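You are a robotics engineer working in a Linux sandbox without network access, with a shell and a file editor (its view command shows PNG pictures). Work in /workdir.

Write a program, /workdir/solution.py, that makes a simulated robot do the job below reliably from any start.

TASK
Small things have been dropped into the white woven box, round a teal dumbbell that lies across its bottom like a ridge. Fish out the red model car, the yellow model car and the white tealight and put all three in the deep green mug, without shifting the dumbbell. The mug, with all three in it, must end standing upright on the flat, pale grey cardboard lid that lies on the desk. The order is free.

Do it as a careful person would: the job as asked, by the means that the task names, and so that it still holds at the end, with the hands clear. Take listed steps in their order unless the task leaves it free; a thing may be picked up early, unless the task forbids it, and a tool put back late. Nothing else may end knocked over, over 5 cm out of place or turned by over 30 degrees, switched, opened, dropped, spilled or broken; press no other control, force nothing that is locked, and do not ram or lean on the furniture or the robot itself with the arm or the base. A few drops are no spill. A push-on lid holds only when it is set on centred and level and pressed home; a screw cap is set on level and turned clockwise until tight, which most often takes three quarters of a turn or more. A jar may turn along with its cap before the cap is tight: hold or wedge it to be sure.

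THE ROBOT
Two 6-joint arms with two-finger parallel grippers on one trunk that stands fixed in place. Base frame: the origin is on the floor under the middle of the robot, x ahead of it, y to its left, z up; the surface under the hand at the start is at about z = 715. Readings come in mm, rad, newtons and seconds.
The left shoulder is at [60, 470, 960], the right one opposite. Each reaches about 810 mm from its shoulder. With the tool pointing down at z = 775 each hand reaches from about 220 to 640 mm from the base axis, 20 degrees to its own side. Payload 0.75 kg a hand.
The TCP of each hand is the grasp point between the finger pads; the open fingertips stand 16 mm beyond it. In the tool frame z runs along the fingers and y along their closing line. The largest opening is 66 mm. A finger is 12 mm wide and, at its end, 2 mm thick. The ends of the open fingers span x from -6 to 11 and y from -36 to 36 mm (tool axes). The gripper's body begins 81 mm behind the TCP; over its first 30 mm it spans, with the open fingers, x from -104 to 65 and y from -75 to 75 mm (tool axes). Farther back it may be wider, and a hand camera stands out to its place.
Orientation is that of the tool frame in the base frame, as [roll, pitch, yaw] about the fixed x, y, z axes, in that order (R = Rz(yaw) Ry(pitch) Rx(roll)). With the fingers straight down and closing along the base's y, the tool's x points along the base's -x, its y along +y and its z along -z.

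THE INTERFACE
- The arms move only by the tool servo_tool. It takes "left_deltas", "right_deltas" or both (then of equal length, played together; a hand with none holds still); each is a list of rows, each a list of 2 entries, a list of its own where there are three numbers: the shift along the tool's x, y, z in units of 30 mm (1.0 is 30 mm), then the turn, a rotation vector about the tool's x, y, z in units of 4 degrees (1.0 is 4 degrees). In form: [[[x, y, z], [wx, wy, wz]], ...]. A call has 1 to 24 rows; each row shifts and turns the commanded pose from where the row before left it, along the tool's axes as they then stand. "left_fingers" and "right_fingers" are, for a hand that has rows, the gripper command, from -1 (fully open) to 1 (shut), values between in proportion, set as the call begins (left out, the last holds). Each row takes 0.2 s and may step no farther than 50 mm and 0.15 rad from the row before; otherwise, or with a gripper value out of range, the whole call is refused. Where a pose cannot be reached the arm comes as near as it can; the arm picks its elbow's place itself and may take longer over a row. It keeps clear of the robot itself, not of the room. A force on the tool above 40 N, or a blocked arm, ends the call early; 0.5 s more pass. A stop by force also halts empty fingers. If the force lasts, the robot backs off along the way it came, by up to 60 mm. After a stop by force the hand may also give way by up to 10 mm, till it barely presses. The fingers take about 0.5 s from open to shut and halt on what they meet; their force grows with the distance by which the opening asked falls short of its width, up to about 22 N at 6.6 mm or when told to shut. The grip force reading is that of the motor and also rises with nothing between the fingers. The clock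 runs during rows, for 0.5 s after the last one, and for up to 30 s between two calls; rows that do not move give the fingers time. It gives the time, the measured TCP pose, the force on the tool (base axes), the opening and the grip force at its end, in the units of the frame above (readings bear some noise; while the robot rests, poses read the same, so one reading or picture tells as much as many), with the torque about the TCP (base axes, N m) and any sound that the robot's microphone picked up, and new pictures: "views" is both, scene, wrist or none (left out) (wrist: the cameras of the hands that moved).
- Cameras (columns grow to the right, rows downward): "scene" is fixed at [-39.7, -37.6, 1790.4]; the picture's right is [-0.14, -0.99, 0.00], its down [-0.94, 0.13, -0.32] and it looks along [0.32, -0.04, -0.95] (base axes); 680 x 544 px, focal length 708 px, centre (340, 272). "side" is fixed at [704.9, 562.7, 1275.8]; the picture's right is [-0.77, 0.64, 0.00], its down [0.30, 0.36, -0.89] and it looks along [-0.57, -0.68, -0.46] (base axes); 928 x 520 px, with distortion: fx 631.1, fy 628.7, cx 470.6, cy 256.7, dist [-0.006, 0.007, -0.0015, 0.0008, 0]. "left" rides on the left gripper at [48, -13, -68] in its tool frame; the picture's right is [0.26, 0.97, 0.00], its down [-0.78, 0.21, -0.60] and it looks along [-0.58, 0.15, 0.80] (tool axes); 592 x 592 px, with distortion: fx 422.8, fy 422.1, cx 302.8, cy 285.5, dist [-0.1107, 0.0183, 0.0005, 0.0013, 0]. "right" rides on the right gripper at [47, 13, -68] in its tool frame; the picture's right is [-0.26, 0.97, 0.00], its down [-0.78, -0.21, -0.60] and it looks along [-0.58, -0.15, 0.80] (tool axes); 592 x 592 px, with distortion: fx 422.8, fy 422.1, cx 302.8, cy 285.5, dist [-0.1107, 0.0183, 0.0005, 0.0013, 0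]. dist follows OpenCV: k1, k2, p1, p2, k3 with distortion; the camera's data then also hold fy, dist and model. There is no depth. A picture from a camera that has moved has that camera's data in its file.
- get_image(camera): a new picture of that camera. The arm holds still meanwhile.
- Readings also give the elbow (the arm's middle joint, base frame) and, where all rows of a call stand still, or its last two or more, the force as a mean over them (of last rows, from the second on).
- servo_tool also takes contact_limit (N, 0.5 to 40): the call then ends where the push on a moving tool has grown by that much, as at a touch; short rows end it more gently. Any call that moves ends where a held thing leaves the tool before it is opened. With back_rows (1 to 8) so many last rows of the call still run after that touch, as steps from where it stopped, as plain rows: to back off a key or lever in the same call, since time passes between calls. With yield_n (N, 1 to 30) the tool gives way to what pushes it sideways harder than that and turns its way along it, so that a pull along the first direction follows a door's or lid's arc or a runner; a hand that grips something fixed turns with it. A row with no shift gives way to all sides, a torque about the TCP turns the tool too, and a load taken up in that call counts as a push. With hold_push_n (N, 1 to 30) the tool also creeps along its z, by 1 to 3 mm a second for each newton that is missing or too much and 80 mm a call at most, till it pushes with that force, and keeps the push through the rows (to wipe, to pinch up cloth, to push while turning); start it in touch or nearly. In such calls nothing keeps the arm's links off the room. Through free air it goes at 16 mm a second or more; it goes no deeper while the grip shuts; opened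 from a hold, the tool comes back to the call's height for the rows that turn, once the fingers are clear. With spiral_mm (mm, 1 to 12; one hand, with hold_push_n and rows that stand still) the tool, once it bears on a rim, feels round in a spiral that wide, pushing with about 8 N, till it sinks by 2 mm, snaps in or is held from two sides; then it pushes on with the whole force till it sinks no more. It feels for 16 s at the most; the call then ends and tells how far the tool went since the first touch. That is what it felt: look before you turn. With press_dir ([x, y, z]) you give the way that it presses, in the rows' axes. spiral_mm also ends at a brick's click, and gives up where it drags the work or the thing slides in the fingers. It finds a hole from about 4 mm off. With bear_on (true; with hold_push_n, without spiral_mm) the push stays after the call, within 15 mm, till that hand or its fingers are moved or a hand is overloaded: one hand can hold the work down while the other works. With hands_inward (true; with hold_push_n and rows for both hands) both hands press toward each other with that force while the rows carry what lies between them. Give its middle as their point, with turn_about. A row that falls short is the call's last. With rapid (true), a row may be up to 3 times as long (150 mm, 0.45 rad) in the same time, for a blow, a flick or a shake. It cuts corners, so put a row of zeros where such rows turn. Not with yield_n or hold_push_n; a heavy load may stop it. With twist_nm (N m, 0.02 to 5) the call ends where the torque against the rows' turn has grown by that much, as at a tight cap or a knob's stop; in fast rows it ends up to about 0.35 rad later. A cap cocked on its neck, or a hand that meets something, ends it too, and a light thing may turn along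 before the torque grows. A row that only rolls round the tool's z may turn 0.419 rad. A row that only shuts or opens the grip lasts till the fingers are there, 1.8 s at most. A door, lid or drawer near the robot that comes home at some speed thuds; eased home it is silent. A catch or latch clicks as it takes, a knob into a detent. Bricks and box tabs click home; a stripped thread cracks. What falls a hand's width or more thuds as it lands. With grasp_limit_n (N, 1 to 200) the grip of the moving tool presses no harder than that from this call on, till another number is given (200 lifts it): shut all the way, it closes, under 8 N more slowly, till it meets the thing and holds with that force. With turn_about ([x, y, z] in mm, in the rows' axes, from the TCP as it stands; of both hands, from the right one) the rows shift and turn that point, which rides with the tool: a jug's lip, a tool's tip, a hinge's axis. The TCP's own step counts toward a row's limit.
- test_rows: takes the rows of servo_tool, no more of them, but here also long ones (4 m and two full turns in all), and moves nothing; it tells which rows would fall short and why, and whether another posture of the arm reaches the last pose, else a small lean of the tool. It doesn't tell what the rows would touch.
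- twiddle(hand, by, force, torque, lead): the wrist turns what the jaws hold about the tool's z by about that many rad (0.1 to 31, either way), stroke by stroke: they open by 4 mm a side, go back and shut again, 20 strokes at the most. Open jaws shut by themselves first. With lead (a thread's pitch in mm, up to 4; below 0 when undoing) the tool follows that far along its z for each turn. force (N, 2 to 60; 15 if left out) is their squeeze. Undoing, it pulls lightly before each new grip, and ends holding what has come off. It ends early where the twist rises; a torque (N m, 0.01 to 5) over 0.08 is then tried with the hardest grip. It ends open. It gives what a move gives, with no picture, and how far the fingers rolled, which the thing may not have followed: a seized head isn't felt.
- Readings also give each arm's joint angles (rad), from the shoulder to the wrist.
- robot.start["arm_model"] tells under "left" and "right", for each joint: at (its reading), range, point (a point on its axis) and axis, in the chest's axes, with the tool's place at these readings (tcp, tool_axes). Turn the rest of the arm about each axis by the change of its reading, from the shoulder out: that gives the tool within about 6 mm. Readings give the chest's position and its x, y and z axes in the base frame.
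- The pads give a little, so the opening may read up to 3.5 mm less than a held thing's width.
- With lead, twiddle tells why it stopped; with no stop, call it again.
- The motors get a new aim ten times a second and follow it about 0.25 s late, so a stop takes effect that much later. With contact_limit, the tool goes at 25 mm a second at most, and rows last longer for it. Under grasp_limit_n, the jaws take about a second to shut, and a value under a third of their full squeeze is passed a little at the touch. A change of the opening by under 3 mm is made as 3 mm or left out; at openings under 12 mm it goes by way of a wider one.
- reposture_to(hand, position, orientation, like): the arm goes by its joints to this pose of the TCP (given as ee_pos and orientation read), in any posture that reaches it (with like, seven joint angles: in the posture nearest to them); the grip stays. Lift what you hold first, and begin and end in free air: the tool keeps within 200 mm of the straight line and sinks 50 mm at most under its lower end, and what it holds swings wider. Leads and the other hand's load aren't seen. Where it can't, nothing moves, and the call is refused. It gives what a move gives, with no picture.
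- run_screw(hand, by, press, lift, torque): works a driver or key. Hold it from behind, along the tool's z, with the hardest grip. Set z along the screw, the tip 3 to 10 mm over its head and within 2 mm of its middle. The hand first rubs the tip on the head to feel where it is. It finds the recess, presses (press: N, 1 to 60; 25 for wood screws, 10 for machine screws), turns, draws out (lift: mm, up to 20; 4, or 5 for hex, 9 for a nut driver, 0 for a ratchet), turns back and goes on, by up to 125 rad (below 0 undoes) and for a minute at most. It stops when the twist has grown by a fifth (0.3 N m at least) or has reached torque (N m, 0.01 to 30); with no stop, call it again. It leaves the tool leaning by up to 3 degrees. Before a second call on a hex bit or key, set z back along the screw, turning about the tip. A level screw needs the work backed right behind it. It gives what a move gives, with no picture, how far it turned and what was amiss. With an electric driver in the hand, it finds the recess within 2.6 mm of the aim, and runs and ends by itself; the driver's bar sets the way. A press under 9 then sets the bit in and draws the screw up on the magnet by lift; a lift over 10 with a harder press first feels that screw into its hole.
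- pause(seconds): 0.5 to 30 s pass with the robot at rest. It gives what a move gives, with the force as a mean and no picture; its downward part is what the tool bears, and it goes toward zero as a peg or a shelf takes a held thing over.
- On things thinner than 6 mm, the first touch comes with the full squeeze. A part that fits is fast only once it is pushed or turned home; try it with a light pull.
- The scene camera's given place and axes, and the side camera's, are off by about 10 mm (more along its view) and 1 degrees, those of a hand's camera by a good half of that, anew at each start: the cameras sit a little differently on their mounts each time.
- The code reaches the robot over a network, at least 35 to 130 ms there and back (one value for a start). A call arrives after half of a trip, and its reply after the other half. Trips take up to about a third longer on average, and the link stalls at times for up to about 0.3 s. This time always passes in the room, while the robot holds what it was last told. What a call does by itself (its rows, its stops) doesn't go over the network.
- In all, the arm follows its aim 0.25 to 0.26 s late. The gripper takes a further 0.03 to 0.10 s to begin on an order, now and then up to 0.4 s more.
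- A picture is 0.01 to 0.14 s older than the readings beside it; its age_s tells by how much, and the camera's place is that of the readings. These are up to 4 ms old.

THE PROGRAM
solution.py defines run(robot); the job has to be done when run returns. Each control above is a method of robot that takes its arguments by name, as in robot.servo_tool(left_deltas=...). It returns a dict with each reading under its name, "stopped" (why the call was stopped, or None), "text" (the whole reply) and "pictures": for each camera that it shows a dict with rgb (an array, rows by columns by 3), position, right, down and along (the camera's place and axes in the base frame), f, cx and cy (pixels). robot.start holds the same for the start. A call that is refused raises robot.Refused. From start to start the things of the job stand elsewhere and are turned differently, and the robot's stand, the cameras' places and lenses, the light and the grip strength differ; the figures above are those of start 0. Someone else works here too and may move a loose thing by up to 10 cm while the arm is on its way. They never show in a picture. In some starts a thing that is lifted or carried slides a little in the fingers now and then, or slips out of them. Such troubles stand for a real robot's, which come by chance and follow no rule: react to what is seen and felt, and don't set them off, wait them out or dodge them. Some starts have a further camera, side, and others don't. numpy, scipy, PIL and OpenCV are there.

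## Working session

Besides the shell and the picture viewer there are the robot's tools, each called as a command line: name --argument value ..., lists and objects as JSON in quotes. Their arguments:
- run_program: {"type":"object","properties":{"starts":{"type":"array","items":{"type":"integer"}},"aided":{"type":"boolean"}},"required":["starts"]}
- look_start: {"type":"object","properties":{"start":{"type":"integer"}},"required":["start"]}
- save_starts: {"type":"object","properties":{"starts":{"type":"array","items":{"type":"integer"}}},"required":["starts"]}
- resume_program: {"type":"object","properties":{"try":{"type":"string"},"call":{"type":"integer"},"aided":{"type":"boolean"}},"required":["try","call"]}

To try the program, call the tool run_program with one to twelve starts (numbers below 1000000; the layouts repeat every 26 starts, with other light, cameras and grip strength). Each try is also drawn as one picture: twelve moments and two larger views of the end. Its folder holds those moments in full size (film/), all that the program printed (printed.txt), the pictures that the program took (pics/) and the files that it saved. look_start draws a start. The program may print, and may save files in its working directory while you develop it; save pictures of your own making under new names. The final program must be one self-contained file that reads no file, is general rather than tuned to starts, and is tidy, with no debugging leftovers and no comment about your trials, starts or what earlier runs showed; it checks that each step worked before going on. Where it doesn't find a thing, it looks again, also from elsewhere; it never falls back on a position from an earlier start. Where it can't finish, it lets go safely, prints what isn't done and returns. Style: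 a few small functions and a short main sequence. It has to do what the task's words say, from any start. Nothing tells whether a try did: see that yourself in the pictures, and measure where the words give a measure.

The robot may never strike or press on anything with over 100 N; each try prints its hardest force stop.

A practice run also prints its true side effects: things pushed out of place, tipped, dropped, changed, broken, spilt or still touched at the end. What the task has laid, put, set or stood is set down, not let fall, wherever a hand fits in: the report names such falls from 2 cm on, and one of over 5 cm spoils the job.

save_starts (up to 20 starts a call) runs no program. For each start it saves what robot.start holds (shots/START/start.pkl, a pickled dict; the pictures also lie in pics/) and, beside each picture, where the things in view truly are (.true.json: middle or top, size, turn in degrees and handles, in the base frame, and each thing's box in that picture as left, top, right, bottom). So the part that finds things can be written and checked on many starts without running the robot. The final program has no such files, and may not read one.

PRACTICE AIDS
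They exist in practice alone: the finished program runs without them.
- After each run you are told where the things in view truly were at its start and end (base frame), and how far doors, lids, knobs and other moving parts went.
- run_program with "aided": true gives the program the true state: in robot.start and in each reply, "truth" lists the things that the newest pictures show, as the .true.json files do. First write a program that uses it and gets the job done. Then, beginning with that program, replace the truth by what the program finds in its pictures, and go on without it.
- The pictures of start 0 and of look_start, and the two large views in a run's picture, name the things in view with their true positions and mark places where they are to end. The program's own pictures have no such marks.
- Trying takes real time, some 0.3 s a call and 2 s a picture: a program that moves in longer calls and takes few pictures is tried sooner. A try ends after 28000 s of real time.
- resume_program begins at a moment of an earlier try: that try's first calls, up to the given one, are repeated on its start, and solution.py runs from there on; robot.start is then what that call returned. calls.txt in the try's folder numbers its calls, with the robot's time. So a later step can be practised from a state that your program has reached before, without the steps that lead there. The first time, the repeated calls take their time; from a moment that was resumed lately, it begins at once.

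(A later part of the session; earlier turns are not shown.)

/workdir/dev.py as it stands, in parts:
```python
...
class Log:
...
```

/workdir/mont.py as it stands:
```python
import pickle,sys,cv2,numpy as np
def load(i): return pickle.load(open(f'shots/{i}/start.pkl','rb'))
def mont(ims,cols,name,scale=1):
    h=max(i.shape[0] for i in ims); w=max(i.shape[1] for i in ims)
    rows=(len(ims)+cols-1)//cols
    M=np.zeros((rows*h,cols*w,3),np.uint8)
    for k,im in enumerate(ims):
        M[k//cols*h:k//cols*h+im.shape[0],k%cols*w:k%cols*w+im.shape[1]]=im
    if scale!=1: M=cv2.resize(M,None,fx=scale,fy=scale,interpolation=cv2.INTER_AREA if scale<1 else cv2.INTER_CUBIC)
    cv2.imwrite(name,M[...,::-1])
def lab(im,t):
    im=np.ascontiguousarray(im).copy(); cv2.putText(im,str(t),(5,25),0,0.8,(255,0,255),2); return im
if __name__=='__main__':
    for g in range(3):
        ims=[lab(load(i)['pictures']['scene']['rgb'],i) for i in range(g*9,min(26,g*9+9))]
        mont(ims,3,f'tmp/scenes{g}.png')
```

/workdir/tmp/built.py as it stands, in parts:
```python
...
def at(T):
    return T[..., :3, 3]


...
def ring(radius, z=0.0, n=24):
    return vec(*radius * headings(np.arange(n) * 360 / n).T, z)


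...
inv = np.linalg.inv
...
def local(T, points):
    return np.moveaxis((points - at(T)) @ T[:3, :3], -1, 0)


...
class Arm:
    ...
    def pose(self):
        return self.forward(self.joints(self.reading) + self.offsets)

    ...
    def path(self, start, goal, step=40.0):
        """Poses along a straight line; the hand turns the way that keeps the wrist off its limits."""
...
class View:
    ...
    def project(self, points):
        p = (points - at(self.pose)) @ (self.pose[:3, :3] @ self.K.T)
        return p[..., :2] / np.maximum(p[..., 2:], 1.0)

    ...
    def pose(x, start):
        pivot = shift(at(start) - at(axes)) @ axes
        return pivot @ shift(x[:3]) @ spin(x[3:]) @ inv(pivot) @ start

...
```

```bash
cd /workdir && cat src/70_job.py
```

```text
# ---------------------------------------------------------------- the steps of the job

DESK_SPOTS = grid((310, 530), (-450, -250, -50, 150, 350, 550), (DESK + 15,))
# turn of the hand, its lean outward and sideways, and the camera's distance
CALIBRATION_VIEWS = [(0, 10, 0, 400), (50, 0, 10, 300), (110, 5, 15, 330), (140, -10, 15, 270), (80, -20, -5, 380),
                     (20, -15, 20, 290), (-30, 5, -20, 330), (-60, 5, -5, 260), (-100, -15, -15, 380),
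                     (-140, -15, -5, 290), (-80, -12, 10, 340)]


def nearer(arms, point):
    return arms[0] if point[1] > -170 else arms[1]


def look_at(arm, room, target, radius, count=2):
    views = []
    for _ in range(count):
        arm.travel(plan_look(arm, room, target, radius, views))
        views.append(arm.look())
    return views


def look_round(arm, target):
    """Views of the target with the joints in many different postures."""
    outward, mirror = turn("z", bearing(target - arm.shoulder)), np.sign(arm.shoulder[1])
    for yaw, out, side, distance in CALIBRATION_VIEWS:
        pose = aimed(arm, target, outward @ downward(yaw * mirror, out, side * mirror), distance)
        poses = shift(-np.arange(0, 300, 15)[:, None] * outward[:3, 0]) @ pose
        if (arm.spare(poses) > 0).any() and arm.travel(poses[np.argmax(arm.spare(poses) > 0)]):
            yield arm.look()


def glimpse_dumbbell(robot, arms, room):
    for arm in arms:
        arm.grip(66)
        arm.park()
    scene = View(robot.get_image(camera="scene")["pictures"]["scene"])
    spots = sorted(DESK_SPOTS, key=lambda spot: abs(spot[1]))
    for views in itertools.chain([[scene]], (look_at(nearer(arms, spot), room, spot, 180, 1) for spot in spots)):
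        for spot in colour_spots(views, "dumbbell", DESK + 50, (45, 140)):
            return spot
    raise Failed("the dumbbell was not found")


def survey(robot, arms, room):
    """Calibrates both arms on the box and its surroundings, and finds the things of the job."""
    spot, views = glimpse_dumbbell(robot, arms, room), []
    for attempt in range(2):
        views += look_round(arms[1], spot + (70, -150, 40 * attempt))
        views += look_round(arms[0], spot + (0, 0, 40 * attempt - 25))
        points, sound = calibrate(arms, views)
        if sound:
            break
    else:
        raise Failed("the hand cameras could not be calibrated")
    own = [view for view in views if view.arm is arms[0]]
    spot = min(colour_spots(own, "dumbbell", DESK + 45, (80, 130)) or [spot], key=lambda other: norm(other - spot))
    starts = shift(vec(*spot[:2], DESK + 41)) @ turn("z", np.arange(0, 180, 15))
    room["dumbbell"], _ = fit_solid(silhouettes(own, room, "dumbbell", spot), "dumbbell", starts, (40, 40, 5, 1, 1, 30))
    room["box"] = find_box(room["dumbbell"], points)
    found = {name: FINDERS[name](own, room, name, at(room["box"]), 175) for name in LOOSE}
    found["mug"] = find_mug(views[::2], room, "mug", vec(400, -100), 330)
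    room.update({name: pose for name, pose in found.items() if pose is not None})
    if "mug" not in room:
        locate(arms, room, "mug")


def search(arms, room, name, spots):
    """Looks for a thing round one spot after the other, and closer where it shows. True once it is found."""
    for spot in spots:
        arm = arms[1] if name not in LOOSE and spot[1] < 50 else nearer(arms, spot)
        count = 4 if name in LOOSE else 2
        views = look_at(arm, room, spot, 50 if in_box(room, spot) else 120, count)
        pose = FINDERS[name](views, room, name, spot, 170)
        if pose is not None and norm((at(pose) - spot)[:2]) > 60:
            views = look_at(arm, room, at(pose), 120 if name == "lid" else 35, count)
            pose = FINDERS[name](views, room, name, at(pose), 30)
        if pose is not None:
            room[name] = pose
            return views


def locate(arms, room, name, spot=None):
    """Looks for a thing at the spot or where it was last, then in the box, then all over the desk."""
    last = room.pop(name, None)
    first = [spot] if spot is not None else [at(last)] if last is not None else []
    inside = place(room["box"], np.concatenate([grid((0,), (-80, 80), (20,)), grid((-60, 60), (-90, 90), (20,))]))
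    outside = sorted(DESK_SPOTS, key=lambda other: norm(other - (first + [vec(350, -350)])[0]))
    views = search(arms, room, name, [*first, *inside, *outside] if name in LOOSE else first + outside)
    if not views:
        raise Failed(f"the {name} was not found")
    return views


def relocate(arms, room, name, spot=None):
    """Finds a thing anew, and with it its neighbours, which may have been pushed."""
    views = locate(arms, room, name, spot)
    for other in [other for other in LOOSE if other != name and other in room]:
        if norm(at(room[other]) - at(room[name])) < 130 and not in_mug(room, at(room[other])):
            pose = FINDERS[other](views, room, other, at(room[other]), 100)
            room[other] = room[other] if pose is None else pose


def approach(arm, room, name, pose, opening):
    """Brings the fingers straight down to the pose, which a close look at the thing first sets right.
    Returns the pose as set right, or None if the thing has gone or the way is blocked."""
    arm.travel(lifted(pose))
    arm.grip(opening)
    if arm.reach(lifted(pose), within=4) and arm.reach(lookout(arm, pose, at(room[name])), 25, within=2):
        found = recheck(arm.look(), room, name)
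        if found is not None and norm(at(found) - at(room[name])) < 10:
            pose, room[name] = shift((at(found) - at(room[name])) * (1, 1, 0)) @ pose, found
            if arm.reach(shift(27 * UP) @ pose, 14) and arm.reach(shift(6 * UP) @ pose, 10):
                return pose if arm.move(shift(-2 * UP) @ pose, 4) else None


def easiest(planner, arms, room, name):
    """The best plan of either arm, as (cost, arm, plan); the left arm is preferred."""
    plans = [planner(arm, room, name) for arm in arms]
    k = int(plans[1][-1] + 6 < plans[0][-1])
    return plans[k][-1], arms[k], plans[k][:-1]


def rake(arms, room, name):
    """Draws a thing that the fingers can't get round into the open, and finds it anew."""
    cost, arm, (pose, way) = easiest(plan_rake, arms, room, name)
    if cost < 4 * AWKWARD:
        pose = approach(arm, room, name, pose, 0)
        if pose is not None:
            arm.drag(pose, way)
            room[name] = shift(way) @ room[name]
        arm.withdraw()
    relocate(arms, room, name)


def pick(arm, room, name, grasp, opening):
    """Takes the thing and lifts it clear. Returns its pose in the tool's axes, or None."""
    grasp = approach(arm, room, name, grasp, opening)
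    if grasp is not None:
        arm.grip(0)
        held = squared(inv(arm.pose) @ room[name])
        if arm.holds and arm.reach(shift(30 * UP) @ grasp, 10, within=4) and arm.holds and arm.rise() and arm.holds:
            return held


def drop_in(arm, room, name, held):
    """Lowers the held thing into the mug and lets go. False if it is lost, or the mug is gone or out of reach."""
    opening, held = max(arm.opening + 8, 37), in_hand(arm.look(), room, name, held)
    for _ in range(4):
        release, cost = plan_release(arm, room, name, held, opening)
        before = release @ shift(vec(z=-65))
        if not (cost < AWKWARD and arm.holds and arm.travel(lifted(before)) and arm.reach(before, 25, within=3)):
            break
        planned, (held, mug) = held, look_past(arm, room, name, held)
        if mug is None:
            break
        off = (at(mug) - at(room["mug"])) * (1, 1, 0)
        if norm(off) > 8 or norm(at(held) - at(planned)) > 6:
            shift_mug(room, off)
            continue
        release = shift(0.7 * off) @ release
        if arm.reach(shift(40 * UP) @ release, 15) and arm.reach(shift(18 * UP) @ release, 10) and arm.holds:
            arm.reach(release, 6, within=3)
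            mug = look_past(arm, room, name, held)[1]
            if mug is not None and norm((at(mug) - at(arm.pose @ held))[:2]) < 20:
                arm.grip(opening)
                return True
    return False


def look_past(arm, room, name, held):
    """The held thing's pose in the tool's axes, and the mug's pose as seen past it."""
    view = arm.look()
    held = in_hand(view, room, name, held)
    view.clear &= ~view.covered_by(place(held, HULLS[name]))
    return held, recheck(view, room, "mug")


def shift_mug(room, way):
    """Notes that the mug has shifted with all that lies in it."""
    for name in [name for name in room if in_mug(room, at(room[name])) and name != "lid"]:
        room[name] = shift(way) @ room[name]


def locate_mug(arms, room):
    last = room["mug"]
    locate(arms, room, "mug")
    found, room["mug"] = room["mug"], last
    shift_mug(room, at(found) - at(last))
    room["mug"] = found


def lies_in_mug(arm, room, name):
    pose = find_in_mug(look_at(arm, room, at(room["mug"]) - 55 * UP, 15, 4), room, name)
    if pose is not None:
        room[name] = pose
    return pose is not None


def well_inside(room, name):
    return in_mug(room, at(room[name])) and room[name][2, 3] < room["mug"][2, 3] - 12


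def stowed(arms, arm, room, name, spot, dropped=False):
    """Finds a thing anew, in the mug if the spot is near that. True if it is well inside."""
    if not (norm((spot - at(room["mug"]))[:2]) < 110 and lies_in_mug(arm, room, name)):
        if not dropped:
            relocate(arms, room, name, spot)
        elif not search(arms, room, name, [spot]):
            return True                         # it was let go in the mug and lies nowhere round it
    return well_inside(room, name)


def fetch(arms, arm, room, name, grasp, opening):
    """One try at getting a thing into the mug. True if it is well inside."""
    held = pick(arm, room, name, grasp, opening)
    del room[name]
    dropped = held is not None and drop_in(arm, room, name, held)
    kept = held is not None and arm.holds
    below = vec(*at(grasp if kept else arm.pose)[:2], DESK + 20)
    arm.withdraw()
    if kept:
        bring_mug_near(arms, room)
    return stowed(arms, arm, room, name, below, dropped)


def bring_mug_near(arms, room):
    """Finds the mug anew, and stands it beside the box if the left hand can't reach over it."""
    goal, tried = at(room["box"]) + (-40, -235, 95), []
    for _ in range(3):
        locate_mug(arms, room)
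        if norm((at(room["mug"]) - arms[0].shoulder)[:2]) < 700 or norm(at(room["mug"]) - goal) < 25:
            return
        carry_mug(arms[1], room, goal, tried)


def fill_mug(arms, room, todo):
    """Takes the things in their order. One that is hard to get is raked, and at last left for later;
    one that comes to lie high on the others is dropped in anew if the fingers can get at it."""
    tries = {name: [] for name in todo}
    while todo:
        name = min(todo, key=lambda other: len(tries[other]) // 7)
        if name not in room:
            locate(arms, room, name)
        cost, arm, plan = easiest(plan_grasp, arms, room, name)
        worth_trying = cost < AWKWARD and tries[name][-3:] != [fetch] * 3
        if in_mug(room, at(room[name])) and not worth_trying:
            todo.remove(name)
        elif len(tries[name]) >= 14:
            raise Failed(f"the {name} could not be fetched")
        elif worth_trying:
            tries[name].append(fetch)
            if fetch(arms, arm, room, name, *plan):
                todo.remove(name)
        else:
            tries[name].append(rake)
            rake(arms, room, name)


def carry_mug(arm, room, goal, tried):
    """Takes the mug by its wall and carries it low, in short legs, till the middle of its rim is over the goal or
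    it has slid far down in the fingers. Then stands it there."""
    pinch = plan_pinch(arm, room, goal, tried)
    tried.append(inv(room["mug"]) @ pinch)
    pinch = approach(arm, room, "mug", pinch, 28)
    if pinch is not None:
        arm.grip(0)
        pinch, start, slid = arm.pose, at(room["mug"]), 0.0
        for rim in np.linspace(start, goal, int(norm(goal - start) / 40) + 2):
            hand = shift(vec(*rim[:2], DESK + 130 + slid) - start) @ pinch
            if not (arm.holds and slid < 14 and arm.reach(hand, 12, within=3)):
                break
            slid = sag(arm.look(), room, arm.pose @ inv(pinch) @ room["mug"])
        shift_mug(room, (at(arm.pose) - at(pinch)) * (1, 1, 0))
        if arm.holds:
            arm.settle(shift(vec(*at(room["mug"])[:2], DESK + 95 + 13 * on_lid(room) + slid) - start) @ pinch)
        arm.grip(28)
    arm.withdraw()


def on_lid(room):
    return "lid" in room and "mug" in room and (abs(local(room["lid"], at(room["mug"]))[:2]) < (42, 57)).all()


def stand_on_lid(arms, room):
    tried = []
    for _ in range(6):
        locate(arms, room, "lid")
        locate_mug(arms, room)
        if on_lid(room):
            return
        carry_mug(arms[1], room, vec(*at(room["lid"])[:2], DESK + 108), tried)
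    raise Failed("the mug could not be stood on the lid")


def strays(arms, room):
    """The things that lay high in the mug before it was carried, and still aren't well inside."""
    high = [name for name in LOOSE if name in room and not well_inside(room, name)]
    return [name for name in high if not stowed(arms, arms[1], room, name, at(room["mug"]) * (1, 1, 0) + DESK * UP)]


def run(robot):
    arms = [Arm(robot, "left"), Arm(robot, "right")]
    arms[0].other, arms[1].other = arms[::-1]
    room, todo = {}, list(LOOSE)
    try:
        survey(robot, arms, room)
        for _ in range(2):
            fill_mug(arms, room, todo)
            stand_on_lid(arms, room)
            todo += strays(arms, room)
            if not todo:
                break
    except (Failed, robot.Refused) as failure:
        print(f"Stopped: {failure}.")
        for arm in arms:
            arm.withdraw()
    for name in todo:
        print(f"Not done: the {name} isn't well inside the mug.")
    if not on_lid(room):
        print("Not done: the mug isn't on the lid.")
    for arm in arms:
        arm.park()
```

```bash
cd /workdir && cat src/55_outline.py && cat tmp/mugonly.py
```

```text
# ---------------------------------------------------------------- finding pale things by their edges

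def edge_loop(loop, face):
    """A level loop of edges: their middles, their directions, and the normals of the two faces that meet there."""
    along = np.roll(loop, -1, 0) - loop
    middle, along = loop + along / 2, unit(along)
    return np.stack([middle, along, np.cross(along, UP), np.broadcast_to(face * UP, loop.shape)])


def flank(radius, z):
    """Likewise the upright edges between the facets of a round wall, which count double."""
    facets = ring(1, 0, 16)
    middle = (facets + np.roll(facets, 1, 0)) * radius / 1.96 + z * UP
    return np.stack([middle, np.broadcast_to(2 * UP, middle.shape), facets, np.roll(facets, 1, 0)])


OUTLINES = {
    "tealight": np.concatenate([edge_loop(ring(18.6, 7.5), 1), edge_loop(ring(18.6, -7.5), -1)]
                               + [flank(19, z) for z in (-4.5, 0, 4.5)], 1),
    "mug": np.concatenate([edge_loop(ring(39, -1.5), 1), edge_loop(ring(36.5, 0), 1), edge_loop(ring(34, -1.5), 1)], 1),
    "lid": np.concatenate([edge_loop(rectangle(86, 101, 0), 1), edge_loop(rectangle(86, 101, -13), -1)], 1),
}


def outline_fit(view, name, poses, blur):
    """For each pose and each edge of the thing: how much of it the view shows, and how well the picture follows it."""
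    middle, along, side, face = OUTLINES[name]
    rounded, scale = (side * face).sum(1) > 0.5, view.scale(at(poses))
    field = cv2.GaussianBlur(view.edges, (0, 0), max(0.5, blur * np.median(scale)))
    pixels = view.project(place(poses, middle))
    du, dv = np.moveaxis(view.project(place(poses, middle + along)) - pixels, -1, 0)
    eye = np.einsum("nji,nj->ni", poses[:, :3, :3], at(view.pose) - at(poses))
    first, second = (eye @ normal.T > (middle * normal).sum(1) for normal in (side, face))
    shown = np.where(rounded, first ^ second, first | second) & view.sample(view.clear, pixels)
    cos, sin = np.moveaxis(view.sample(field, pixels), -1, 0)
    fit = (cos * (dv * dv - du * du) - sin * 2 * du * dv) / (du * du + dv * dv + 1e-9)
    if name == "tealight":                      # its faces are blank and it has no colour
        inner, outer = (view.project(place(poses, middle * (part, part, 1))) for part in (0.55, 0.85))
        facing = eye @ (face.T * ~rounded) > 0.5 * norm(eye)[:, None]
        fit -= 0.7 * view.sample(norm(field), inner) * facing + view.sample(view.coloured, outer)
    return shown * np.hypot(du, dv) / scale[:, None], fit


def outline_score(views, room, name, poses, blur):
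    """How well the edges in the views follow the thing's outline at each pose: from about 0 by chance up to 1."""
    total, count = np.zeros(len(poses)), np.zeros(len(poses))
    for view in views:
        k = np.flatnonzero((abs(view.project(at(poses)) / view.rgb.shape[1::-1] - 0.5) < 0.6).all(1))
        if name == "tealight":
            k = k[view.shows(room, at(poses[k]) + 9 * UP)]
        if len(k):
            weight, fit = outline_fit(view, name, poses[k], blur)
            total[k] += (weight * fit).sum(1)
            count[k] += weight.sum(1)
    return total / (count + 8 * len(views))


def find_outline(views, room, name, poses, step, yaw_step=0.0, z_share=0.5):
    """Starts from poses that lie a step apart and closes in on the best. Returns it with its score."""
    for keep in (60, 20, 6, 3, 1, 1):
        score = in_parts(partial(outline_score, views, room, name, blur=0.4 * step), poses, 4000)
        best = poses[np.argsort(-score)[:keep], None]
        step, yaw_step = step * 0.55, yaw_step * 0.55
        moves = np.unique(grid(*[(-1, 0, 1)] * 4) * (step, step, step * z_share, yaw_step), axis=0)
        poses = (shift(at(best) + moves[:, :3]) @ turn("z", moves[:, 3]) @ shift(-at(best)) @ best).reshape(-1, 4, 4)
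    return best[0, 0], score.max()


def spread_round(spot, radius, step):
    """Places on the desk round a spot."""
    offsets = np.arange(-radius, radius + 0.1, step)
    points = vec(*spot[:2]) + grid(offsets, offsets, (0,))
    return points[(norm((points - spot)[:, :2]) <= radius) & (points[:, 0] > 190) & (points[:, 0] < 680)]


def find_tealight(views, room, name, spot, radius):
    """Looks for it lying flat, then for it standing on its edge, wherever enough of the views show the ground."""
    points = spread_round(spot, radius, 3)
    points = points + vec(z=ground(room, points))
    points = points[gap(room, points + 9 * UP) > 12]
    points = points[sum(view.shows(room, points + 17 * UP) for view in views) >= min(3, len(views))]
    if not len(points):
        return None
    on_edge = shift(19 * UP) @ turn("z", np.arange(0, 180, 20)) @ turn("x", 90)
    for rests, yaw_step, least in ((shift(8.5 * UP)[None], 0, 0.3), (on_edge, 20, 0.35)):
        pose, score = find_outline(views, room, name, (shift(points)[:, None] @ rests).reshape(-1, 4, 4), 3, yaw_step)
        if score > least:
            return pose


def find_mug(views, room, name, spot, radius):
    """Its pose is the middle of the rim, with x toward the handle."""
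    points = spread_round(spot, radius, 3)
    pose, score = find_outline(views, room, name, shift(points + vec(z=ground(room, points) + 95)), 3)
    poses = pose @ turn("z", np.arange(0, 360, 4))
    handles = place(poses, vec((48, 56, 64, 69, 70), 0, (-17, -17, -22, -32, -45)))
    green, shown = 0, 3
    for view in views:
        visible = view.shows({**room, name: pose @ turn("z", 180)}, handles)
        green = green + (view.sample(view.mask(name), view.project(handles)) & visible).sum(1)
        shown = shown + visible.sum(1)
    if score > 0.4:
        return poses[np.argmax(sum(np.roll(green / shown, k) for k in (-1, 0, 1)))]


def find_lid(views, room, name, spot, radius):
    """Its pose is the middle of its top."""
    points = spread_round(spot, radius, 8) + (DESK + 13) * UP
    poses = shift(points[~in_box(room, points)])[:, None] @ turn("z", np.arange(0, 180, 6))
    pose, score = find_outline(views, room, name, poses.reshape(-1, 4, 4), 8, 6, 0.2)
    if score > 0.35:
        return pose


FINDERS = {"red car": find_car, "yellow car": find_car, "tealight": find_tealight, "mug": find_mug, "lid": find_lid}


def recheck(view, room, name):
    """A closer measure of a thing from one view; None if it is no longer near where it was."""
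    pose = room[name]
    if name in SOLIDS:
        seen = silhouettes([view], room, name, at(pose))
        found, score = fit_solid(seen, name, [pose], (8, 8, 1.5, 0.5, 0.5, 8)) if seen else (pose, 0)
        return found if score > 0.33 else None
    reach, least = (12, 0.17) if name == "tealight" else (40, 0.4)
    offsets = np.arange(-reach, reach + 1, 2)
    found, score = find_outline([view], room, name, shift(grid(offsets, offsets, (0,))) @ pose, 2)
    return found if score > least else None


def find_in_mug(views, room, name):
    """The pose of a thing that the views show in the mug, where the tealight lies flat and a car may lie any way."""
    rim = at(room["mug"])
    if name == "tealight":
        found, score = find_outline(views, room, name, shift(spread_round(rim, 21, 3) + (rim[2] - 79) * UP), 3)
        return found if score > 0.25 else None
    area = max(in_mug(room, view.lift(np.argwhere(view.mask(name))[:, ::-1], rim[2])).sum() / view.scale(rim) ** 2
               for view in views)
    yaw, pitch, roll = grid(np.arange(0, 360, 30), (15, 40, 65, 90), (0, 90)).T
    postures = turn("z", yaw) @ turn("y", pitch) @ turn("x", roll)
    fits = [fit_solid(seen, name, shift(centre) @ postures, (10, 10, 25, 15, 15, 40))
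            for centre in rim - vec(z=(-5, 15, 35, 55)) if (seen := silhouettes(views, room, name, centre, slack=35))]
    if fits and area > 60:
        return max(fits, key=lambda fit: fit[1])[0]


def squared(held):
    """The pose in the tool's axes that a thing takes as the fingers shut: midway between them and lying along them."""
    length, flat = held[:3, 0], np.array([1, 0, 1])
    return shift(at(held) * flat) @ spin(np.degrees(np.cross(length, length * flat))) @ shift(-at(held)) @ held


def in_hand(view, room, name, held):
    """A held car's pose in the tool's axes, now that it may have slid between the fingers."""
    if name in SOLIDS:
        tool, region = view.pose @ inv(view.arm.mount), view.covered_by(place(held, SOLIDS[name] * (1.15, 1.4, 8)))
        seen = silhouettes([view], room, name, at(tool @ held), region)
        found, score = fit_solid(seen, name, [tool @ held], (12, 1, 6, 2, 4, 2), tool) if seen else (None, 0)
        if score > 0.4:
            return inv(tool) @ found
    return held


def sag(view, room, mug):
    """By how much the held mug hangs lower than this pose, having slid in the fingers."""
    poses = shift(grid((-3, 0, 3), (-3, 0, 3), np.arange(-27, 1, 3))) @ mug
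    found, score = find_outline([view], room, "mug", poses, 3)
    return mug[2, 3] - found[2, 3] if score > 0.25 else 0.0



# ---- mug only
_sag = sag
def sag(view, room, mug):
    r = _sag(view, room, mug)
    found, score = _fo([view], room, "mug", shift(grid((-3, 0, 3), (-3, 0, 3), np.arange(-27, 1, 3))) @ mug, 3)
    t = [t for t in _T['truth'].get('mug', [])]
    true = mug[2, 3] - (t[0]['centre'][2] + 47.5) if t else np.nan
    _say('SAG %.1f true %.1f score %.2f tilt %s y %.0f w %.1f bottom %.0f' % (r, true, score, t and t[0]['tilt'], mug[1, 3], view.opening, t[0]['centre'][2] - 762 if t else -99))
    _T['legs'] = _T.get('legs', 0) + 1
    if _T['legs'] in SLIDE_AT:
        arm = view.arm
        arm.play([STILL] * 1, right_fingers=1.0, grasp_limit_n=SLIDE_N); arm.play([STILL] * 2, right_fingers=1.0, grasp_limit_n=200)
    return r
import types as _ty
_fo = find_outline.__closure__ and [c.cell_contents for c in find_outline.__closure__ if isinstance(c.cell_contents, _ty.FunctionType)][0]
SLIDE_AT, SLIDE_N = (), 3
```

```bash
cd /workdir && ls runs/032_start10030 runs/032_start10030/pics | tail -40; cat dev.py; cat src/30_view.py
```

```text
280_right.json
280_right.png
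287_right.json
287_right.png
297_right.json
297_right.png
307_right.json
307_right.png
309_right.json
309_right.png
311_right.json
311_right.png
313_right.json
313_right.png
319_right.json
319_right.png
326_right.json
326_right.png
328_right.json
328_right.png
330_right.json
330_right.png
332_right.json
332_right.png
334_right.json
334_right.png
336_right.json
336_right.png
338_right.json
338_right.png
340_right.json
340_right.png
350_right.json
350_right.png
352_right.json
352_right.png
354_right.json
354_right.png
356_right.json
356_right.png
import pickle,glob,types,sys,time,json
src=''.join(open(f).read() for f in sorted(glob.glob('/workdir/src/[0-9]*.py')))
open('/workdir/tmp/built.py','w').write(src); sys.path.insert(0,'/workdir/tmp')
from built import *
import built
from mont import mont,lab
np.set_printoptions(precision=1,suppress=True,linewidth=220)
S8=(0,2,4,8,11,15,17,20)
def mkview(d):
    v=View.__new__(View); v.__dict__.update(d); v.rgb=cv2.imdecode(d["rgb"],1); v.arm=None; return v
def load8(s,run='008'):
    L=pickle.load(open(f'/workdir/runs/{run}_start{s}/log.pkl','rb'))
    rb=types.SimpleNamespace(start=L['start']); arms={h:Arm(rb,h) for h in('left','right')}
    V=[mkview(d) for d in L['views']]
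    return arms,V,L['start']
def true(s,name):
    from truth import things
    return [t for t in things(s%26) if t['name']==name]
def cal8(s):
    arms,V,st=load8(s); C,P=pickle.load(open('/workdir/tmp/cal8.pkl','rb'))[s]
    for h,a in arms.items(): a.offsets,a.mount=C[h]
    for v in V:
        if v.tag!='scene': v.arm=a=arms[v.side]; v.pose=a.forward(v.joints+a.offsets)@a.mount
    return arms,V,P
def crop(v,X,r=45,n=220):
    X=np.array(X,float); c=v.project(X); d=(X-at(v.pose))@v.pose[:3,2]; k=n/2/(r*v.K[0,0]/d)
    return cv2.warpAffine(v.rgb,np.array([[k,0,n/2-k*c[0]],[0,k,n/2-k*c[1]]]),(n,n),flags=cv2.INTER_CUBIC),lambda P:(v.project(P)-c)*k+n/2

class Log:
    def __init__(s, run, start):
        L=pickle.load(open(f'/workdir/runs/{run:03d}_start{start}/log.pkl','rb')); s.L=L
        st=L['start']; rb=types.SimpleNamespace(start=st); s.arms={h:Arm(rb,h) for h in('left','right')}
        for h,(o,m) in L['arms'].items(): s.arms[h].offsets,s.arms[h].mount=o,m
        s.V=[]
        for d in L['views']:
            v=mkview(d); v.arm=s.arms[d['side']] if 'side' in d else None; s.V.append(v)
        s.calls=L['calls']
    def thaw(s,v):
        if isinstance(v,tuple) and v and v[0]=='view': return s.V[v[1]]
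        if isinstance(v,tuple) and v and v[0]=='arm':
            a=s.arms[v[1]]; a.reply={v[1]+'_ee_pos':at(v[2]),v[1]+'_orientation':Rotation.from_matrix(v[2][:3,:3]).as_euler('xyz'),v[1]+'_gripper_width':27.}; return a
        if isinstance(v,dict): return {k:s.thaw(x) for k,x in v.items()}
        if isinstance(v,list): return [s.thaw(x) for x in v]
        return v
    def args(s,n): return s.thaw(s.calls[n][1])
    def call(s,n): return getattr(built,s.calls[n][0])(*s.args(n))


# ---------------------------------------------------------------- pictures

COLOURS = {"red car": (-14, 13, 0.3), "yellow car": (34, 58, 0.4), "dumbbell": (155, 190, 0.28), "mug": (75, 145, 0.2)}


def camera_pose(picture):
    T = shift(picture["position"])
    T[:3, :3] = Rotation.from_matrix(np.array([picture[k] for k in ("right", "down", "along")]).T).as_matrix()
    return T


class View:
    """A picture without its lens distortion, and where it was taken from."""

    def __init__(self, picture, arm=None):
        f, distortion = picture["f"], np.array(picture.get("dist", np.zeros(5)))
        self.K = np.array([[f, 0, picture["cx"]], [0, picture.get("fy", f), picture["cy"]], [0, 0, 1]])
        self.rgb = cv2.undistort(np.ascontiguousarray(picture["rgb"]), self.K, distortion)
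        self.pose, self.arm = camera_pose(picture), arm
        if arm:
            self.side, self.joints, self.opening = arm.side, arm.joints(arm.reading), arm.opening
            self.pose = arm.pose @ arm.mount

    def project(self, points):
        p = (points - at(self.pose)) @ (self.pose[:3, :3] @ self.K.T)
        return p[..., :2] / np.maximum(p[..., 2:], 1.0)

    def scale(self, points):
        """Pixels to the mm at the points."""
        return self.K[0, 0] / np.maximum((points - at(self.pose)) @ self.pose[:3, 2], 20)

    def rays(self, pixels):
        """Unit directions of pixels in the camera's own axes."""
        return unit(vec(pixels[..., 0], pixels[..., 1], 1) @ inv(self.K).T)

    def lift(self, pixels, z):
        """The points at height z that the pixels show."""
        d = self.rays(np.asarray(pixels, float)) @ self.pose[:3, :3].T
        return at(self.pose) + d * (z - self.pose[2, 3]) / np.minimum(d[..., 2:], -1e-3)

    def sample(self, image, pixels):
        column, row = (np.clip(pixels[..., k] + 0.5, 0, image.shape[1 - k] - 1).astype(int) for k in (0, 1))
        return image[row, column]

    @cached_property
    def clear(self):
        """The part of the picture that is neither its border nor a finger."""
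        image = np.zeros(self.rgb.shape[:2], bool)
        image[5:-5, 5:-5] = True
        for side in (-1, 1) if self.arm else ():
            image &= ~self.covered_by((finger((0, 50, 62)) + (0, self.opening / 2, 0)) * (1, side, 1))
        return image

    def covered_by(self, corners):
        """The part of the picture that a solid covers, given in the tool's axes."""
        image = np.zeros(self.rgb.shape[:2], np.uint8)
        pixels = self.project(place(self.pose @ inv(self.arm.mount), corners))
        cv2.fillConvexPoly(image, cv2.convexHull(np.clip(pixels, -9000, 9000).astype(np.int32)), 1)
        return cv2.dilate(image, np.ones((5, 5))) > 0

    def shows(self, room, points, skip=None):
        """Whether the points are in the picture with nothing bulky in front of them."""
        return self.sample(self.clear, self.project(points)) & in_sight(room, points, at(self.pose), skip)

    @cached_property
    def hsv(self):
        """Hue, saturation and brightness, once the colour cast is taken out."""
        rgb = cv2.GaussianBlur(self.rgb.astype(np.float32), (0, 0), 0.7)
        dim = rgb.min(2)
        white = np.median(rgb[dim >= np.percentile(dim, 70)], 0)
        return np.moveaxis(cv2.cvtColor(rgb / white, cv2.COLOR_RGB2HSV), -1, 0)

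    def mask(self, name):
        low, high, vivid = COLOURS[name]
        hue, saturation, value = self.hsv
        return ((hue - low) % 360 < high - low) & (saturation > vivid) & (saturation * value > 0.05)

    @cached_property
    def coloured(self):
        return np.any([self.mask(name) for name in COLOURS if name != "mug"], 0)

    def patches(self, name):
        """The pixels of each patch that has a thing's colour, largest first."""
        mask = self.mask(name)
        labels = cv2.connectedComponents(cv2.dilate(mask.astype(np.uint8), np.ones((3, 3))))[1][mask]
        pixels, counts = np.argwhere(mask)[:, ::-1].astype(float), np.bincount(labels)
        return [pixels[labels == k] for k in np.argsort(-counts)[:30] if counts[k] > 15]

    @cached_property
    def edges(self):
        """The way across the edge at each pixel, as a doubled angle; of length 1 where it stands out of the grain."""
        image = cv2.GaussianBlur(np.log(self.rgb.astype(np.float32).sum(2) + 60), (0, 0), 0.8)
        slope = cv2.Scharr(image, -1, 1, 0) + 1j * cv2.Scharr(image, -1, 0, 1)
        field = slope ** 2 / (abs(slope) ** 2 + (3 * np.percentile(abs(slope[self.clear]), 30)) ** 2 + 0.01)
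        return np.dstack([field.real, field.imag]) * self.clear[..., None]


def in_sight(room, points, eyes, skip=None):
    """Whether nothing bulky stands between the points and the eyes."""
    way = eyes - points
    steps = np.arange(8.0, 200, 6).reshape((-1,) + (1,) * way.ndim)
    line = points + way * np.minimum(steps / norm(way)[..., None], 1)
    return gap(room, line, [name for name in BULKY if name != skip]).min(0) > 1.5
```

```bash
cd /workdir && cat src/20_arm.py; cat src/10_head.py; cat dev_tail.py
```

```text
# ---------------------------------------------------------------- the arms

JOINT_RANGE = np.array([(-120, 11, 36, -100, 15, -168), (120, 150, 150, 100, 122, 168)])
LAG_RANGE = np.array([(-1, -1.4, -2.5, -1.5, -1.5, -1.5), (1, 4, 1.5, 1.5, 1.5, 1.5)])
BACKLASH = np.array([0.15, 2.0, 0.7, 0, 0, 0])  # by how much friction changes a joint's lag when it turns back
STILL = [[0, 0, 0], [0, 0, 0]]


def rows_between(a, b):
    """The rows for servo_tool that lead from one pose to another."""
    way, twist = at(b) - at(a), Rotation.from_matrix(a[:3, :3].T @ b[:3, :3]).as_rotvec(degrees=True)
    parts = int(max(norm(twist) / 8, norm(way) / 48)) + 1
    axes = (a @ spin(np.outer(np.arange(parts) / parts, twist)))[:, :3, :3]
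    return [[step.tolist(), (twist / 4 / parts).tolist()] for step in way @ axes / 30 / parts]


def lifted(pose):
    return shift(vec(z=np.maximum(HOVER - pose[..., 2, 3], 0))) @ pose


class Arm:
    """One arm with its hand camera. All its poses are corrected by the calibration."""

    def __init__(self, robot, side):
        self.robot, self.side, self.reply = robot, side, robot.start
        model = robot.start["arm_model"][side]
        shoulder, elbow, wrist = np.array(model["point"])[[1, 3, 5]]
        self.shoulder = shoulder + robot.start["chest position"]
        self.links = norm(np.diff([shoulder, elbow, wrist, model["tcp"]], axis=0))
        self.mount = self.nominal_mount = inv(self.reading) @ camera_pose(robot.start["pictures"][side])
        self.offsets, self.parked, self.other = np.zeros(6), False, None
        self.taken = None                       # the pose and opening from which the fingers were shut
        self.start_anew()

    def start_anew(self):
        self.sent = self.reading                # the last commanded pose
        self.ways = np.zeros(6)                 # the way that each joint last turned

    def joints(self, T):
        """Heading, rise of the upper arm, bend of the elbow, and roll, pitch, roll of the wrist."""
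        upper, fore, hand = self.links
        wrist = at(T) - hand * T[..., :3, 2] - self.shoulder
        span = np.minimum(norm(wrist), upper + fore)
        rise = np.degrees(np.arcsin(wrist[..., 2] / norm(wrist)))
        above, below = (angle((a * a + span ** 2 - b * b) / (2 * a * span)) for a, b in ((upper, fore), (fore, upper)))
        rest = turn("y", rise - below) @ turn("z", -bearing(wrist)) @ T @ turn("y", -90)
        angles = Rotation.from_matrix(rest[..., :3, :3].reshape(-1, 3, 3)).as_euler("XYX", degrees=True)
        return np.concatenate([vec(bearing(wrist), rise + above, above + below), angles.reshape(wrist.shape)], -1)

    def forward(self, q):
        upper, fore, hand = (shift(vec(length)) for length in self.links)
        heading, rise, bend, roll, pitch, twist = np.moveaxis(q, -1, 0)
        return (shift(self.shoulder) @ turn("z", heading) @ turn("y", -rise) @ upper @ turn("y", bend) @ fore
                @ turn("x", roll) @ turn("y", pitch) @ turn("x", twist) @ hand @ turn("y", 90))

    def spare(self, T):
        """How far the joints stay from their limits; below zero the pose is out of reach."""
        q = self.joints(T) - self.offsets
        return np.minimum(q - JOINT_RANGE[0], JOINT_RANGE[1] - q).min(-1)

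    @property
    def reading(self):
        T = shift(self.reply[self.side + "_ee_pos"])
        T[:3, :3] = Rotation.from_euler("xyz", self.reply[self.side + "_orientation"]).as_matrix()
        return T

    @property
    def pose(self):
        return self.forward(self.joints(self.reading) + self.offsets)

    @property
    def opening(self):
        return self.reply[self.side + "_gripper_width"]

    @property
    def holds(self):
        return self.taken is not None and self.opening > 1.5

    def path(self, start, goal, step=40.0):
        """Poses along a straight line; the hand turns the way that keeps the wrist off its limits."""
        q0, q1 = self.joints(start), self.joints(goal)
        count = int(max(norm(at(goal) - at(start)) / step, abs(q1 - q0).sum() / 12)) + 1
        part = np.linspace(0, 1, count + 1)[:, None]
        poses = self.forward(q0 + part * (q1 - q0))
        poses[:, :3, 3] = at(start) + part * (at(goal) - at(start))
        return poses

    def play(self, rows, **more):
        for k in range(0, len(rows), 24):
            self.reply = self.robot.servo_tool(**{self.side + "_deltas": rows[k:k + 24]}, **more)
            if self.reply["stopped"]:
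                self.start_anew()
                return False
        return True

    def move(self, goal, step=40.0):
        """One move to the goal that allows for the joints' lag. False if it was stopped."""
        q = self.joints(self.path(self.pose, goal, step)) - self.offsets
        ways = np.where(abs(q[-1] - q[-2]) > 0.1, np.sign(q[-1] - q[-2]), self.ways)
        lag = self.joints(self.sent) - self.joints(self.reading) + BACKLASH * (ways - self.ways) / 2
        poses = self.forward(q + np.clip(lag, *LAG_RANGE))
        poses[0] = self.sent
        self.sent, self.ways = poses[-1], ways
        return self.play([row for a, b in zip(poses, poses[1:]) for row in rows_between(a, b)])

    def reach(self, goal, step=40.0, within=1.3):
        """Moves, and makes up for what the soft joints fall short. False if stopped or held up."""
        miss = np.inf
        for _ in range(4):
            if not self.move(goal, step):
                return False
            before, miss = miss, norm((at(goal) - at(self.pose)) * (1, 1, 0.5))
            if miss < within or miss > max(0.8 * before, within + 3):
                break
        return miss < within + 3

    def travel(self, goal):
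        """Rises clear of everything on the desk and goes to a pose up there, with the other arm out of the way."""
        if not self.other.parked:
            self.other.park()
        self.parked = False
        return self.rise() and self.move(goal)

    def rise(self):
        pose = self.pose
        return pose[2, 3] > HOVER - 15 or self.reach(lifted(pose), 25, within=8)

    def park(self):
        self.rise()
        self.parked = self.move(shift([300, self.shoulder[1], 1000]) @ downward(0))

    def grip(self, opening):
        self.taken = (self.pose, self.opening) if opening == 0 else None
        self.play([STILL] * 5, **{self.side + "_fingers": float(np.clip(1 - opening / 33, -1, 1))})

    def settle(self, goal):
        """Comes down to the goal in short steps, or till what the hand holds stands on something."""
        self.move(shift(10 * UP) @ goal, 8)
        for height in (5, 1, -3):
            if not self.move(shift(height * UP) @ goal, 4) or self.pose[2, 3] > goal[2, 3] + height + 4:
                break

    def withdraw(self):
        """Sets anything that the hand still holds down where it was taken, then rises and opens."""
        if self.holds:
            pose, opening = self.taken
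            over = lifted(pose)
            if self.travel(over) and self.reach(over, within=3) and self.reach(shift(30 * UP) @ pose, 25):
                self.settle(shift(3 * UP) @ pose)
            self.grip(opening)
        self.rise()
        self.grip(66)

    def drag(self, touch, way):
        """Presses lightly down and draws along what the fingertips meet at the pose of the touch, for as long as
        they stay on top of it. Then rises."""
        axes, rows, lowest = self.pose[:3, :3], [STILL] * 12, touch[2, 3] - 13
        for _ in range(4):
            pressed = self.play(rows, hold_push_n=3, press_dir=(-UP @ axes).tolist())
            if not (pressed and lowest < self.pose[2, 3] < touch[2, 3] + 6):
                break
            lowest = max(lowest, self.pose[2, 3] - 9)
            rows = [STILL] * 6 + [[(way @ axes / 30 / 18).tolist(), [0, 0, 0]]] * 6
        self.start_anew()
        self.rise()
        self.stay()

    def stay(self):
        """Makes the measured pose the commanded one, which pressing has shifted by an unknown amount."""
        position, orientation, like = (self.reply[self.side + k] for k in ("_ee_pos", "_orientation", "_joint angles"))
        self.start_anew()
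        self.reply = self.robot.reposture_to(hand=self.side, position=position, orientation=orientation, like=like)

    def look(self):
        return View(self.robot.get_image(camera=self.side)["pictures"][self.side], self)
"""Fish two model cars and a tealight out of the woven box into the mug, and stand the mug on the lid.

Lengths are in mm and angles in degrees; a pose is a 4 x 4 matrix, and most helpers take batches of poses.
"""
import itertools
from functools import cached_property, partial

import cv2
import numpy as np
from scipy.optimize import least_squares
from scipy.spatial.transform import Rotation

DESK = 715.0                                    # height of the desk top
HOVER = 910.0                                   # from this height on, a hand and its load clear the box
UP = np.array([0.0, 0.0, 1.0])
CARS = ("red car", "yellow car")
LOOSE = ("tealight",) + CARS                    # the things to fetch, in this order


class Failed(Exception):
    """A step that could not be done."""


# ---------------------------------------------------------------- geometry

def vec(x=0.0, y=0.0, z=0.0):
    return np.stack(np.broadcast_arrays(x, y, z), -1).astype(float)


def grid(*axes):
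    """All combinations of the values, one row each."""
    return np.stack(np.meshgrid(*axes, indexing="ij"), -1).reshape(-1, len(axes)).astype(float)


def norm(v):
    return np.linalg.norm(v, axis=-1)


def unit(v):
    return v / norm(v)[..., None]


def shift(v):
    v = np.asarray(v, float)
    T = np.tile(np.eye(4), v.shape[:-1] + (1, 1))
    T[..., :3, 3] = v
    return T


def spin(v):
    """The turn by a rotation vector."""
    v = np.asarray(v, float)
    T = shift(0 * v)
    T[..., :3, :3] = Rotation.from_rotvec(v.reshape(-1, 3), degrees=True).as_matrix().reshape(v.shape + (3,))
    return T


def turn(axis, angle):
    return spin(vec(**{axis: angle}))


def at(T):
    return T[..., :3, 3]


def place(T, points):
    return points @ np.swapaxes(T[..., :3, :3], -1, -2) + at(T)[..., None, :]


def bearing(v):
    return np.degrees(np.arctan2(v[..., 1], v[..., 0]))


def angle(cosine):
    return np.degrees(np.arccos(np.clip(cosine, -1, 1)))


def slope(v):
    return 90 - angle(abs(v[..., 2]))


def headings(angles):
    return np.stack([np.cos(np.radians(angles)), np.sin(np.radians(angles))], -1)


def ring(radius, z=0.0, n=24):
    return vec(*radius * headings(np.arange(n) * 360 / n).T, z)


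def rectangle(x, y, z, n=10):
    corners = vec((x, -x, -x, x, x), (y, y, -y, -y, y), z)
    return np.concatenate([np.linspace(a, b, n, endpoint=False) for a, b in zip(corners, corners[1:])])


def in_parts(function, rows, size):
    """Applies the function to a limited number of rows at a time, which saves memory."""
    return np.concatenate([function(part) for part in np.array_split(rows, len(rows) // size + 1)])


def softened(errors, scale):
    """Errors whose squares grow only slowly beyond the scale, so that outliers count little."""
    return scale * np.sign(errors) * np.sqrt(np.log1p((errors / scale) ** 2))


def downward(yaw, lean_x=0.0, lean_y=0.0):
    """Fingers down, turned by yaw, then the top of the hand leant toward the base's x and y."""
    return spin(vec(-np.asarray(lean_y), lean_x)) @ turn("z", yaw) @ turn("y", 180)


inv = np.linalg.inv


# ======== dev tail
import pickle, time, traceback
np.set_printoptions(precision=1, suppress=True, linewidth=250)
_T = dict(depth=0, views=[], truth={}, now=0.0, calls=[])
def _say(*a): print('%5.0f' % _T['now'], ' ' * _T['depth'], *a, file=open('trace.txt', 'a'))
def _d(v):
    if isinstance(v, View): return 'v%s' % getattr(v, 'n', '?')
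    if isinstance(v, Arm): return v.side[0].upper()
    if isinstance(v, np.ndarray) and v.shape == (4, 4):
        z = v[:3, 2]
        if z[2] < -0.6: return '<%s y%.0f l%.0f,%.0f>' % (at(v), bearing(-v[:3, 0]), *np.degrees(np.arctan2(-z[:2], -z[2])))
        return '<%s y%.0f t%.0f sx%.0f>' % (at(v), bearing(v[:3, 0]), np.degrees(np.arccos(np.clip(z[2], -1, 1))), slope(v[:3, 0]))
    if isinstance(v, np.ndarray): return str(v) if v.size < 7 else 'arr%d' % len(v)
    if isinstance(v, (float, np.floating)): return '%.2f' % v
    if isinstance(v, (list, tuple)): return '(' + ' '.join(_d(x) for x in v[:4]) + ('..' if len(v) > 4 else '') + ')'
    if isinstance(v, dict) or v.__class__.__name__ in ('Spy',): return ''
    return str(v)
def _truth(name):
    key = {'red car': 'model car', 'yellow car': 'model car', 'lid': 'box lid'}.get(name, name); o = []
    for t in _T['truth'].get(key, []):
        c = np.array(t['centre'])
        if key == 'mug': c = c + [-19 * np.cos(np.radians(t['yaw'])), -19 * np.sin(np.radians(t['yaw'])), 48]
        o.append('%s y%.0f t%.0f' % (c, t['yaw'], t['tilt']))
    return 'TRUE ' + ' ; '.join(o) if o else ''
def _freeze(v):
    if isinstance(v, View): return ('view', v.n)
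    if isinstance(v, Arm): return ('arm', v.side, v.reading)
    if isinstance(v, dict): return {k: _freeze(x) for k, x in v.items()}
    if isinstance(v, (list, tuple)): return [_freeze(x) for x in v]
    return v if isinstance(v, (np.ndarray, str, int, float, type(None))) else None
def _wrap(fn, enter=False, keep=False, short=False):
    f = globals()[fn]
    def g(*a, **k):
        name = next((x for x in a if isinstance(x, str)), 'mug' if 'mug' in fn or fn == 'set_down' else '')
        tag = ''
        if keep: _T['calls'].append((fn, _freeze(a))); tag = '#%d' % (len(_T['calls']) - 1)
        if enter: _say('>', fn + tag, *[_d(x) for x in a])
        _T['depth'] += 1; t = time.process_time()
        try: r = f(*a, **k)
        finally: _T['depth'] -= 1
        if short: _say(fn, _d(r))
        else: _say('<' if enter else '', fn + tag, *([] if enter else [_d(x) for x in a]), '->', _d(r), '%.0fs' % (time.process_time() - t), _truth(name) if not fn.startswith('plan') else '')
        return r
    globals()[fn] = g
    for n, x in FINDERS.items():
        if x is f: FINDERS[n] = g
for _f in ('survey', 'locate', 'pick', 'drop_in', 'fetch', 'carry_mug', 'set_down', 'stand_on_lid', 'rake', 'bring_mug_near', 'search'):
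    if _f in globals(): _wrap(_f, True)
for _f in ('find_car', 'find_tealight', 'find_mug', 'find_lid', 'recheck', 'in_hand', 'find_in_mug', 'plan_grasp', 'plan_release', 'plan_pinch', 'plan_rake', 'find_box', 'calibrate'):
    if _f in globals(): _wrap(_f, keep=True)
for _f in ('fit_solid', 'find_outline', 'glimpse_dumbbell'): _wrap(_f, short=True)
_init, _reach, _grip, _move = View.__init__, Arm.reach, Arm.grip, Arm.move
def _vinit(s, picture, arm=None):
    _init(s, picture, arm); s.n = len(_T['views']); s.truth = dict(_T['truth'])
    s.rec = dict({k: x for k, x in s.__dict__.items() if k in ('K', 'pose', 'side', 'joints', 'opening', 'n', 'truth')}, rgb=cv2.imencode('.png', s.rgb)[1]); _T['views'].append(s.rec)
    if arm: _T.setdefault('arms', {})[arm.side] = arm
_cal = calibrate
def calibrate(arms, views):
    r = _cal(arms, views)
    for v in views: v.rec['pose'] = v.pose
    return r
def _vreach(s, goal, *a, **k):
    n = _T.get('n', 0); r = _reach(s, goal, *a, **k)
    _say('  reach', _d(goal), r, 'err', at(s.pose) - at(goal), 'lag', at(s.sent) - at(s.reading), 'n', _T['n'] - n, 'w', s.opening); return r
def _vgrip(s, w):
    _grip(s, w); _say('  grip %.0f' % w, '->', s.opening, 'at', at(s.pose), 'lag', at(s.sent) - at(s.reading))
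_drag = Arm.drag
def _vdrag(s, touch, way):
    play = s.play
    def p(rows, **k):
        r = play(rows, **k)
        if k: _say('  pressed', at(s.pose) - at(touch), s.reply[s.side + '_wrist_force'])
        return r
    s.play = p; _drag(s, touch, way); del s.play
Arm.drag = _vdrag
def _vmove(s, goal, *a):
    w = s.ways.copy(); p = s.pose; r = _move(s, goal, *a)
    _T.setdefault('moves', []).append((_T['now'], s.side, p, goal, s.pose, w, s.ways.copy(), s.joints(s.sent) - s.joints(s.reading), s.joints(s.pose) - s.joints(goal))); return r
View.__init__, Arm.reach, Arm.grip, Arm.move = _vinit, _vreach, _vgrip, _vmove
class Spy:
    def __init__(s, robot): s.robot, s.start = robot, robot.start
    def __getattr__(s, n):
        f = getattr(s.robot, n)
        if not callable(f) or isinstance(f, type): return f
        def g(**k):
            r = f(**k); _T['now'] = r.get('time_s', _T['now']); _T['n'] = _T.get('n', 0) + 1
            if r.get('stopped'): _say('!! STOP', r['stopped'][:120], 'call', _T['n'])
            if r.get('truth'):
                new = {}
                for t in r['truth']: new.setdefault(t['name'], []).append(t)
                _T['truth'] = new
                for t in r['truth']:
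                    n, c = t['name'], np.array(t['centre'], float)
                    if 'wheels' in n: continue
                    old = _T.setdefault('last', {}).setdefault(n, [])
                    k = int(np.argmin([norm(c - o) for o in old])) if old else None
                    if k is None or (len(old) < len(new[n]) and norm(c - old[k]) > 40): old.append(c)
                    elif norm(c - old[k]) > 4:
                        if len(old) > 1 and len(new[n]) > 1: k = int(np.argmax([min(norm(o - np.array(u['centre'])) for u in new[n]) for o in old]))
                        if c[2] < 800 and old[k][2] < 800 and not (_T.get('carry') and n in ('mug', 'model car', 'tealight') and c[1] < _T['carry']): _say('** MOVED', n, old[k], c, 'yaw', t['yaw'], 'tilt', t['tilt'])
                        old[k] = c
            return r
        return g
_sol = stand_on_lid
def stand_on_lid(arms, room):
    _T['carry'] = room['box'][1, 3] - 160; _sol(arms, room)
_run = run
def run(robot):
    try: _run(Spy(robot))
    except Exception: _say(traceback.format_exc()); print(traceback.format_exc()[-400:])
    V = _T['views']; arms = {h: (a.offsets, a.mount) for h, a in _T['arms'].items()}
    import resource; _say('peak MB', resource.getrusage(0).ru_maxrss // 1024)
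    st = {k: v for k, v in robot.start.items() if k != 'text'}
    st['pictures'] = {k: {a: b for a, b in p.items() if a != 'rgb'} for k, p in st['pictures'].items()}
    pickle.dump(dict(views=V, arms=arms, start=st, calls=_T['calls'], moves=_T.get('moves')), open('log.pkl', 'wb'))
```

```bash
cd /workdir && cat > tmp/sagv.py <<'EOF'
import sys; sys.path.insert(0,'/workdir')
from dev import *
run=int(sys.argv[1]); out=[]
for s in sys.argv[2:]:
    L=Log(run,int(s))
    held=[v for v in L.V if v.arm is not None and v.side=='right' and 2<v.opening<8]
    print(s,[v.n for v in held])
    for v in held[:1]+held[2:3]+held[-1:]:
        im=v.rgb.copy()
        t=v.truth['mug'][0]; c=np.array(t['centre'])+[-19*np.cos(np.radians(t['yaw'])),-19*np.sin(np.radians(t['yaw'])),47.5]
        for r,col in((39,(255,0,255)),(34,(255,255,0))):
            for p in v.project(c+ring(r,0,72)):
                if abs(p).max()<2000: cv2.circle(im,tuple(int(x) for x in p),2,col,-1)
        out.append(im[:,:,::-1])
        print('  cam',at(v.pose),'rim',c, 'in tool', local(v.pose@inv(v.arm.mount),c))
rows=[np.hstack(out[i:i+3]) for i in range(0,len(out),3)]
cv2.imwrite('tmp/o.png',np.vstack(rows))
EOF
python tmp/sagv.py 32 10030 730031
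```

```text
10030 [70, 76, 77, 78, 79, 80, 81, 82, 83]
  cam [ 415.7 -108.9  903.4] rim [448.3 -75.4 845.5] in tool [ 4.9 43.2 -5.5]
  cam [ 420.3 -188.4  900.3] rim [ 437.7 -123.8  850.5] in tool [ -1.4 -39.6 -11. ]
  cam [ 393.4 -425.   896.4] rim [ 415.7 -359.8  847.5] in tool [  0.7 -43.8 -11.5]
730031 [54, 60, 61, 62, 63, 64, 65, 66, 67]
  cam [ 338.2 -107.9  897. ] rim [ 388.9 -101.   845.5] in tool [  2.1  40.9 -14.5]
  cam [366.4 -82.7 909.5] rim [ 383.9 -140.3  855.5] in tool [  1.  -32.1 -13.4]
  cam [ 357.9 -312.4  908.9] rim [ 376.9 -370.   855.5] in tool [ -0.1 -31.6 -14.2]
```

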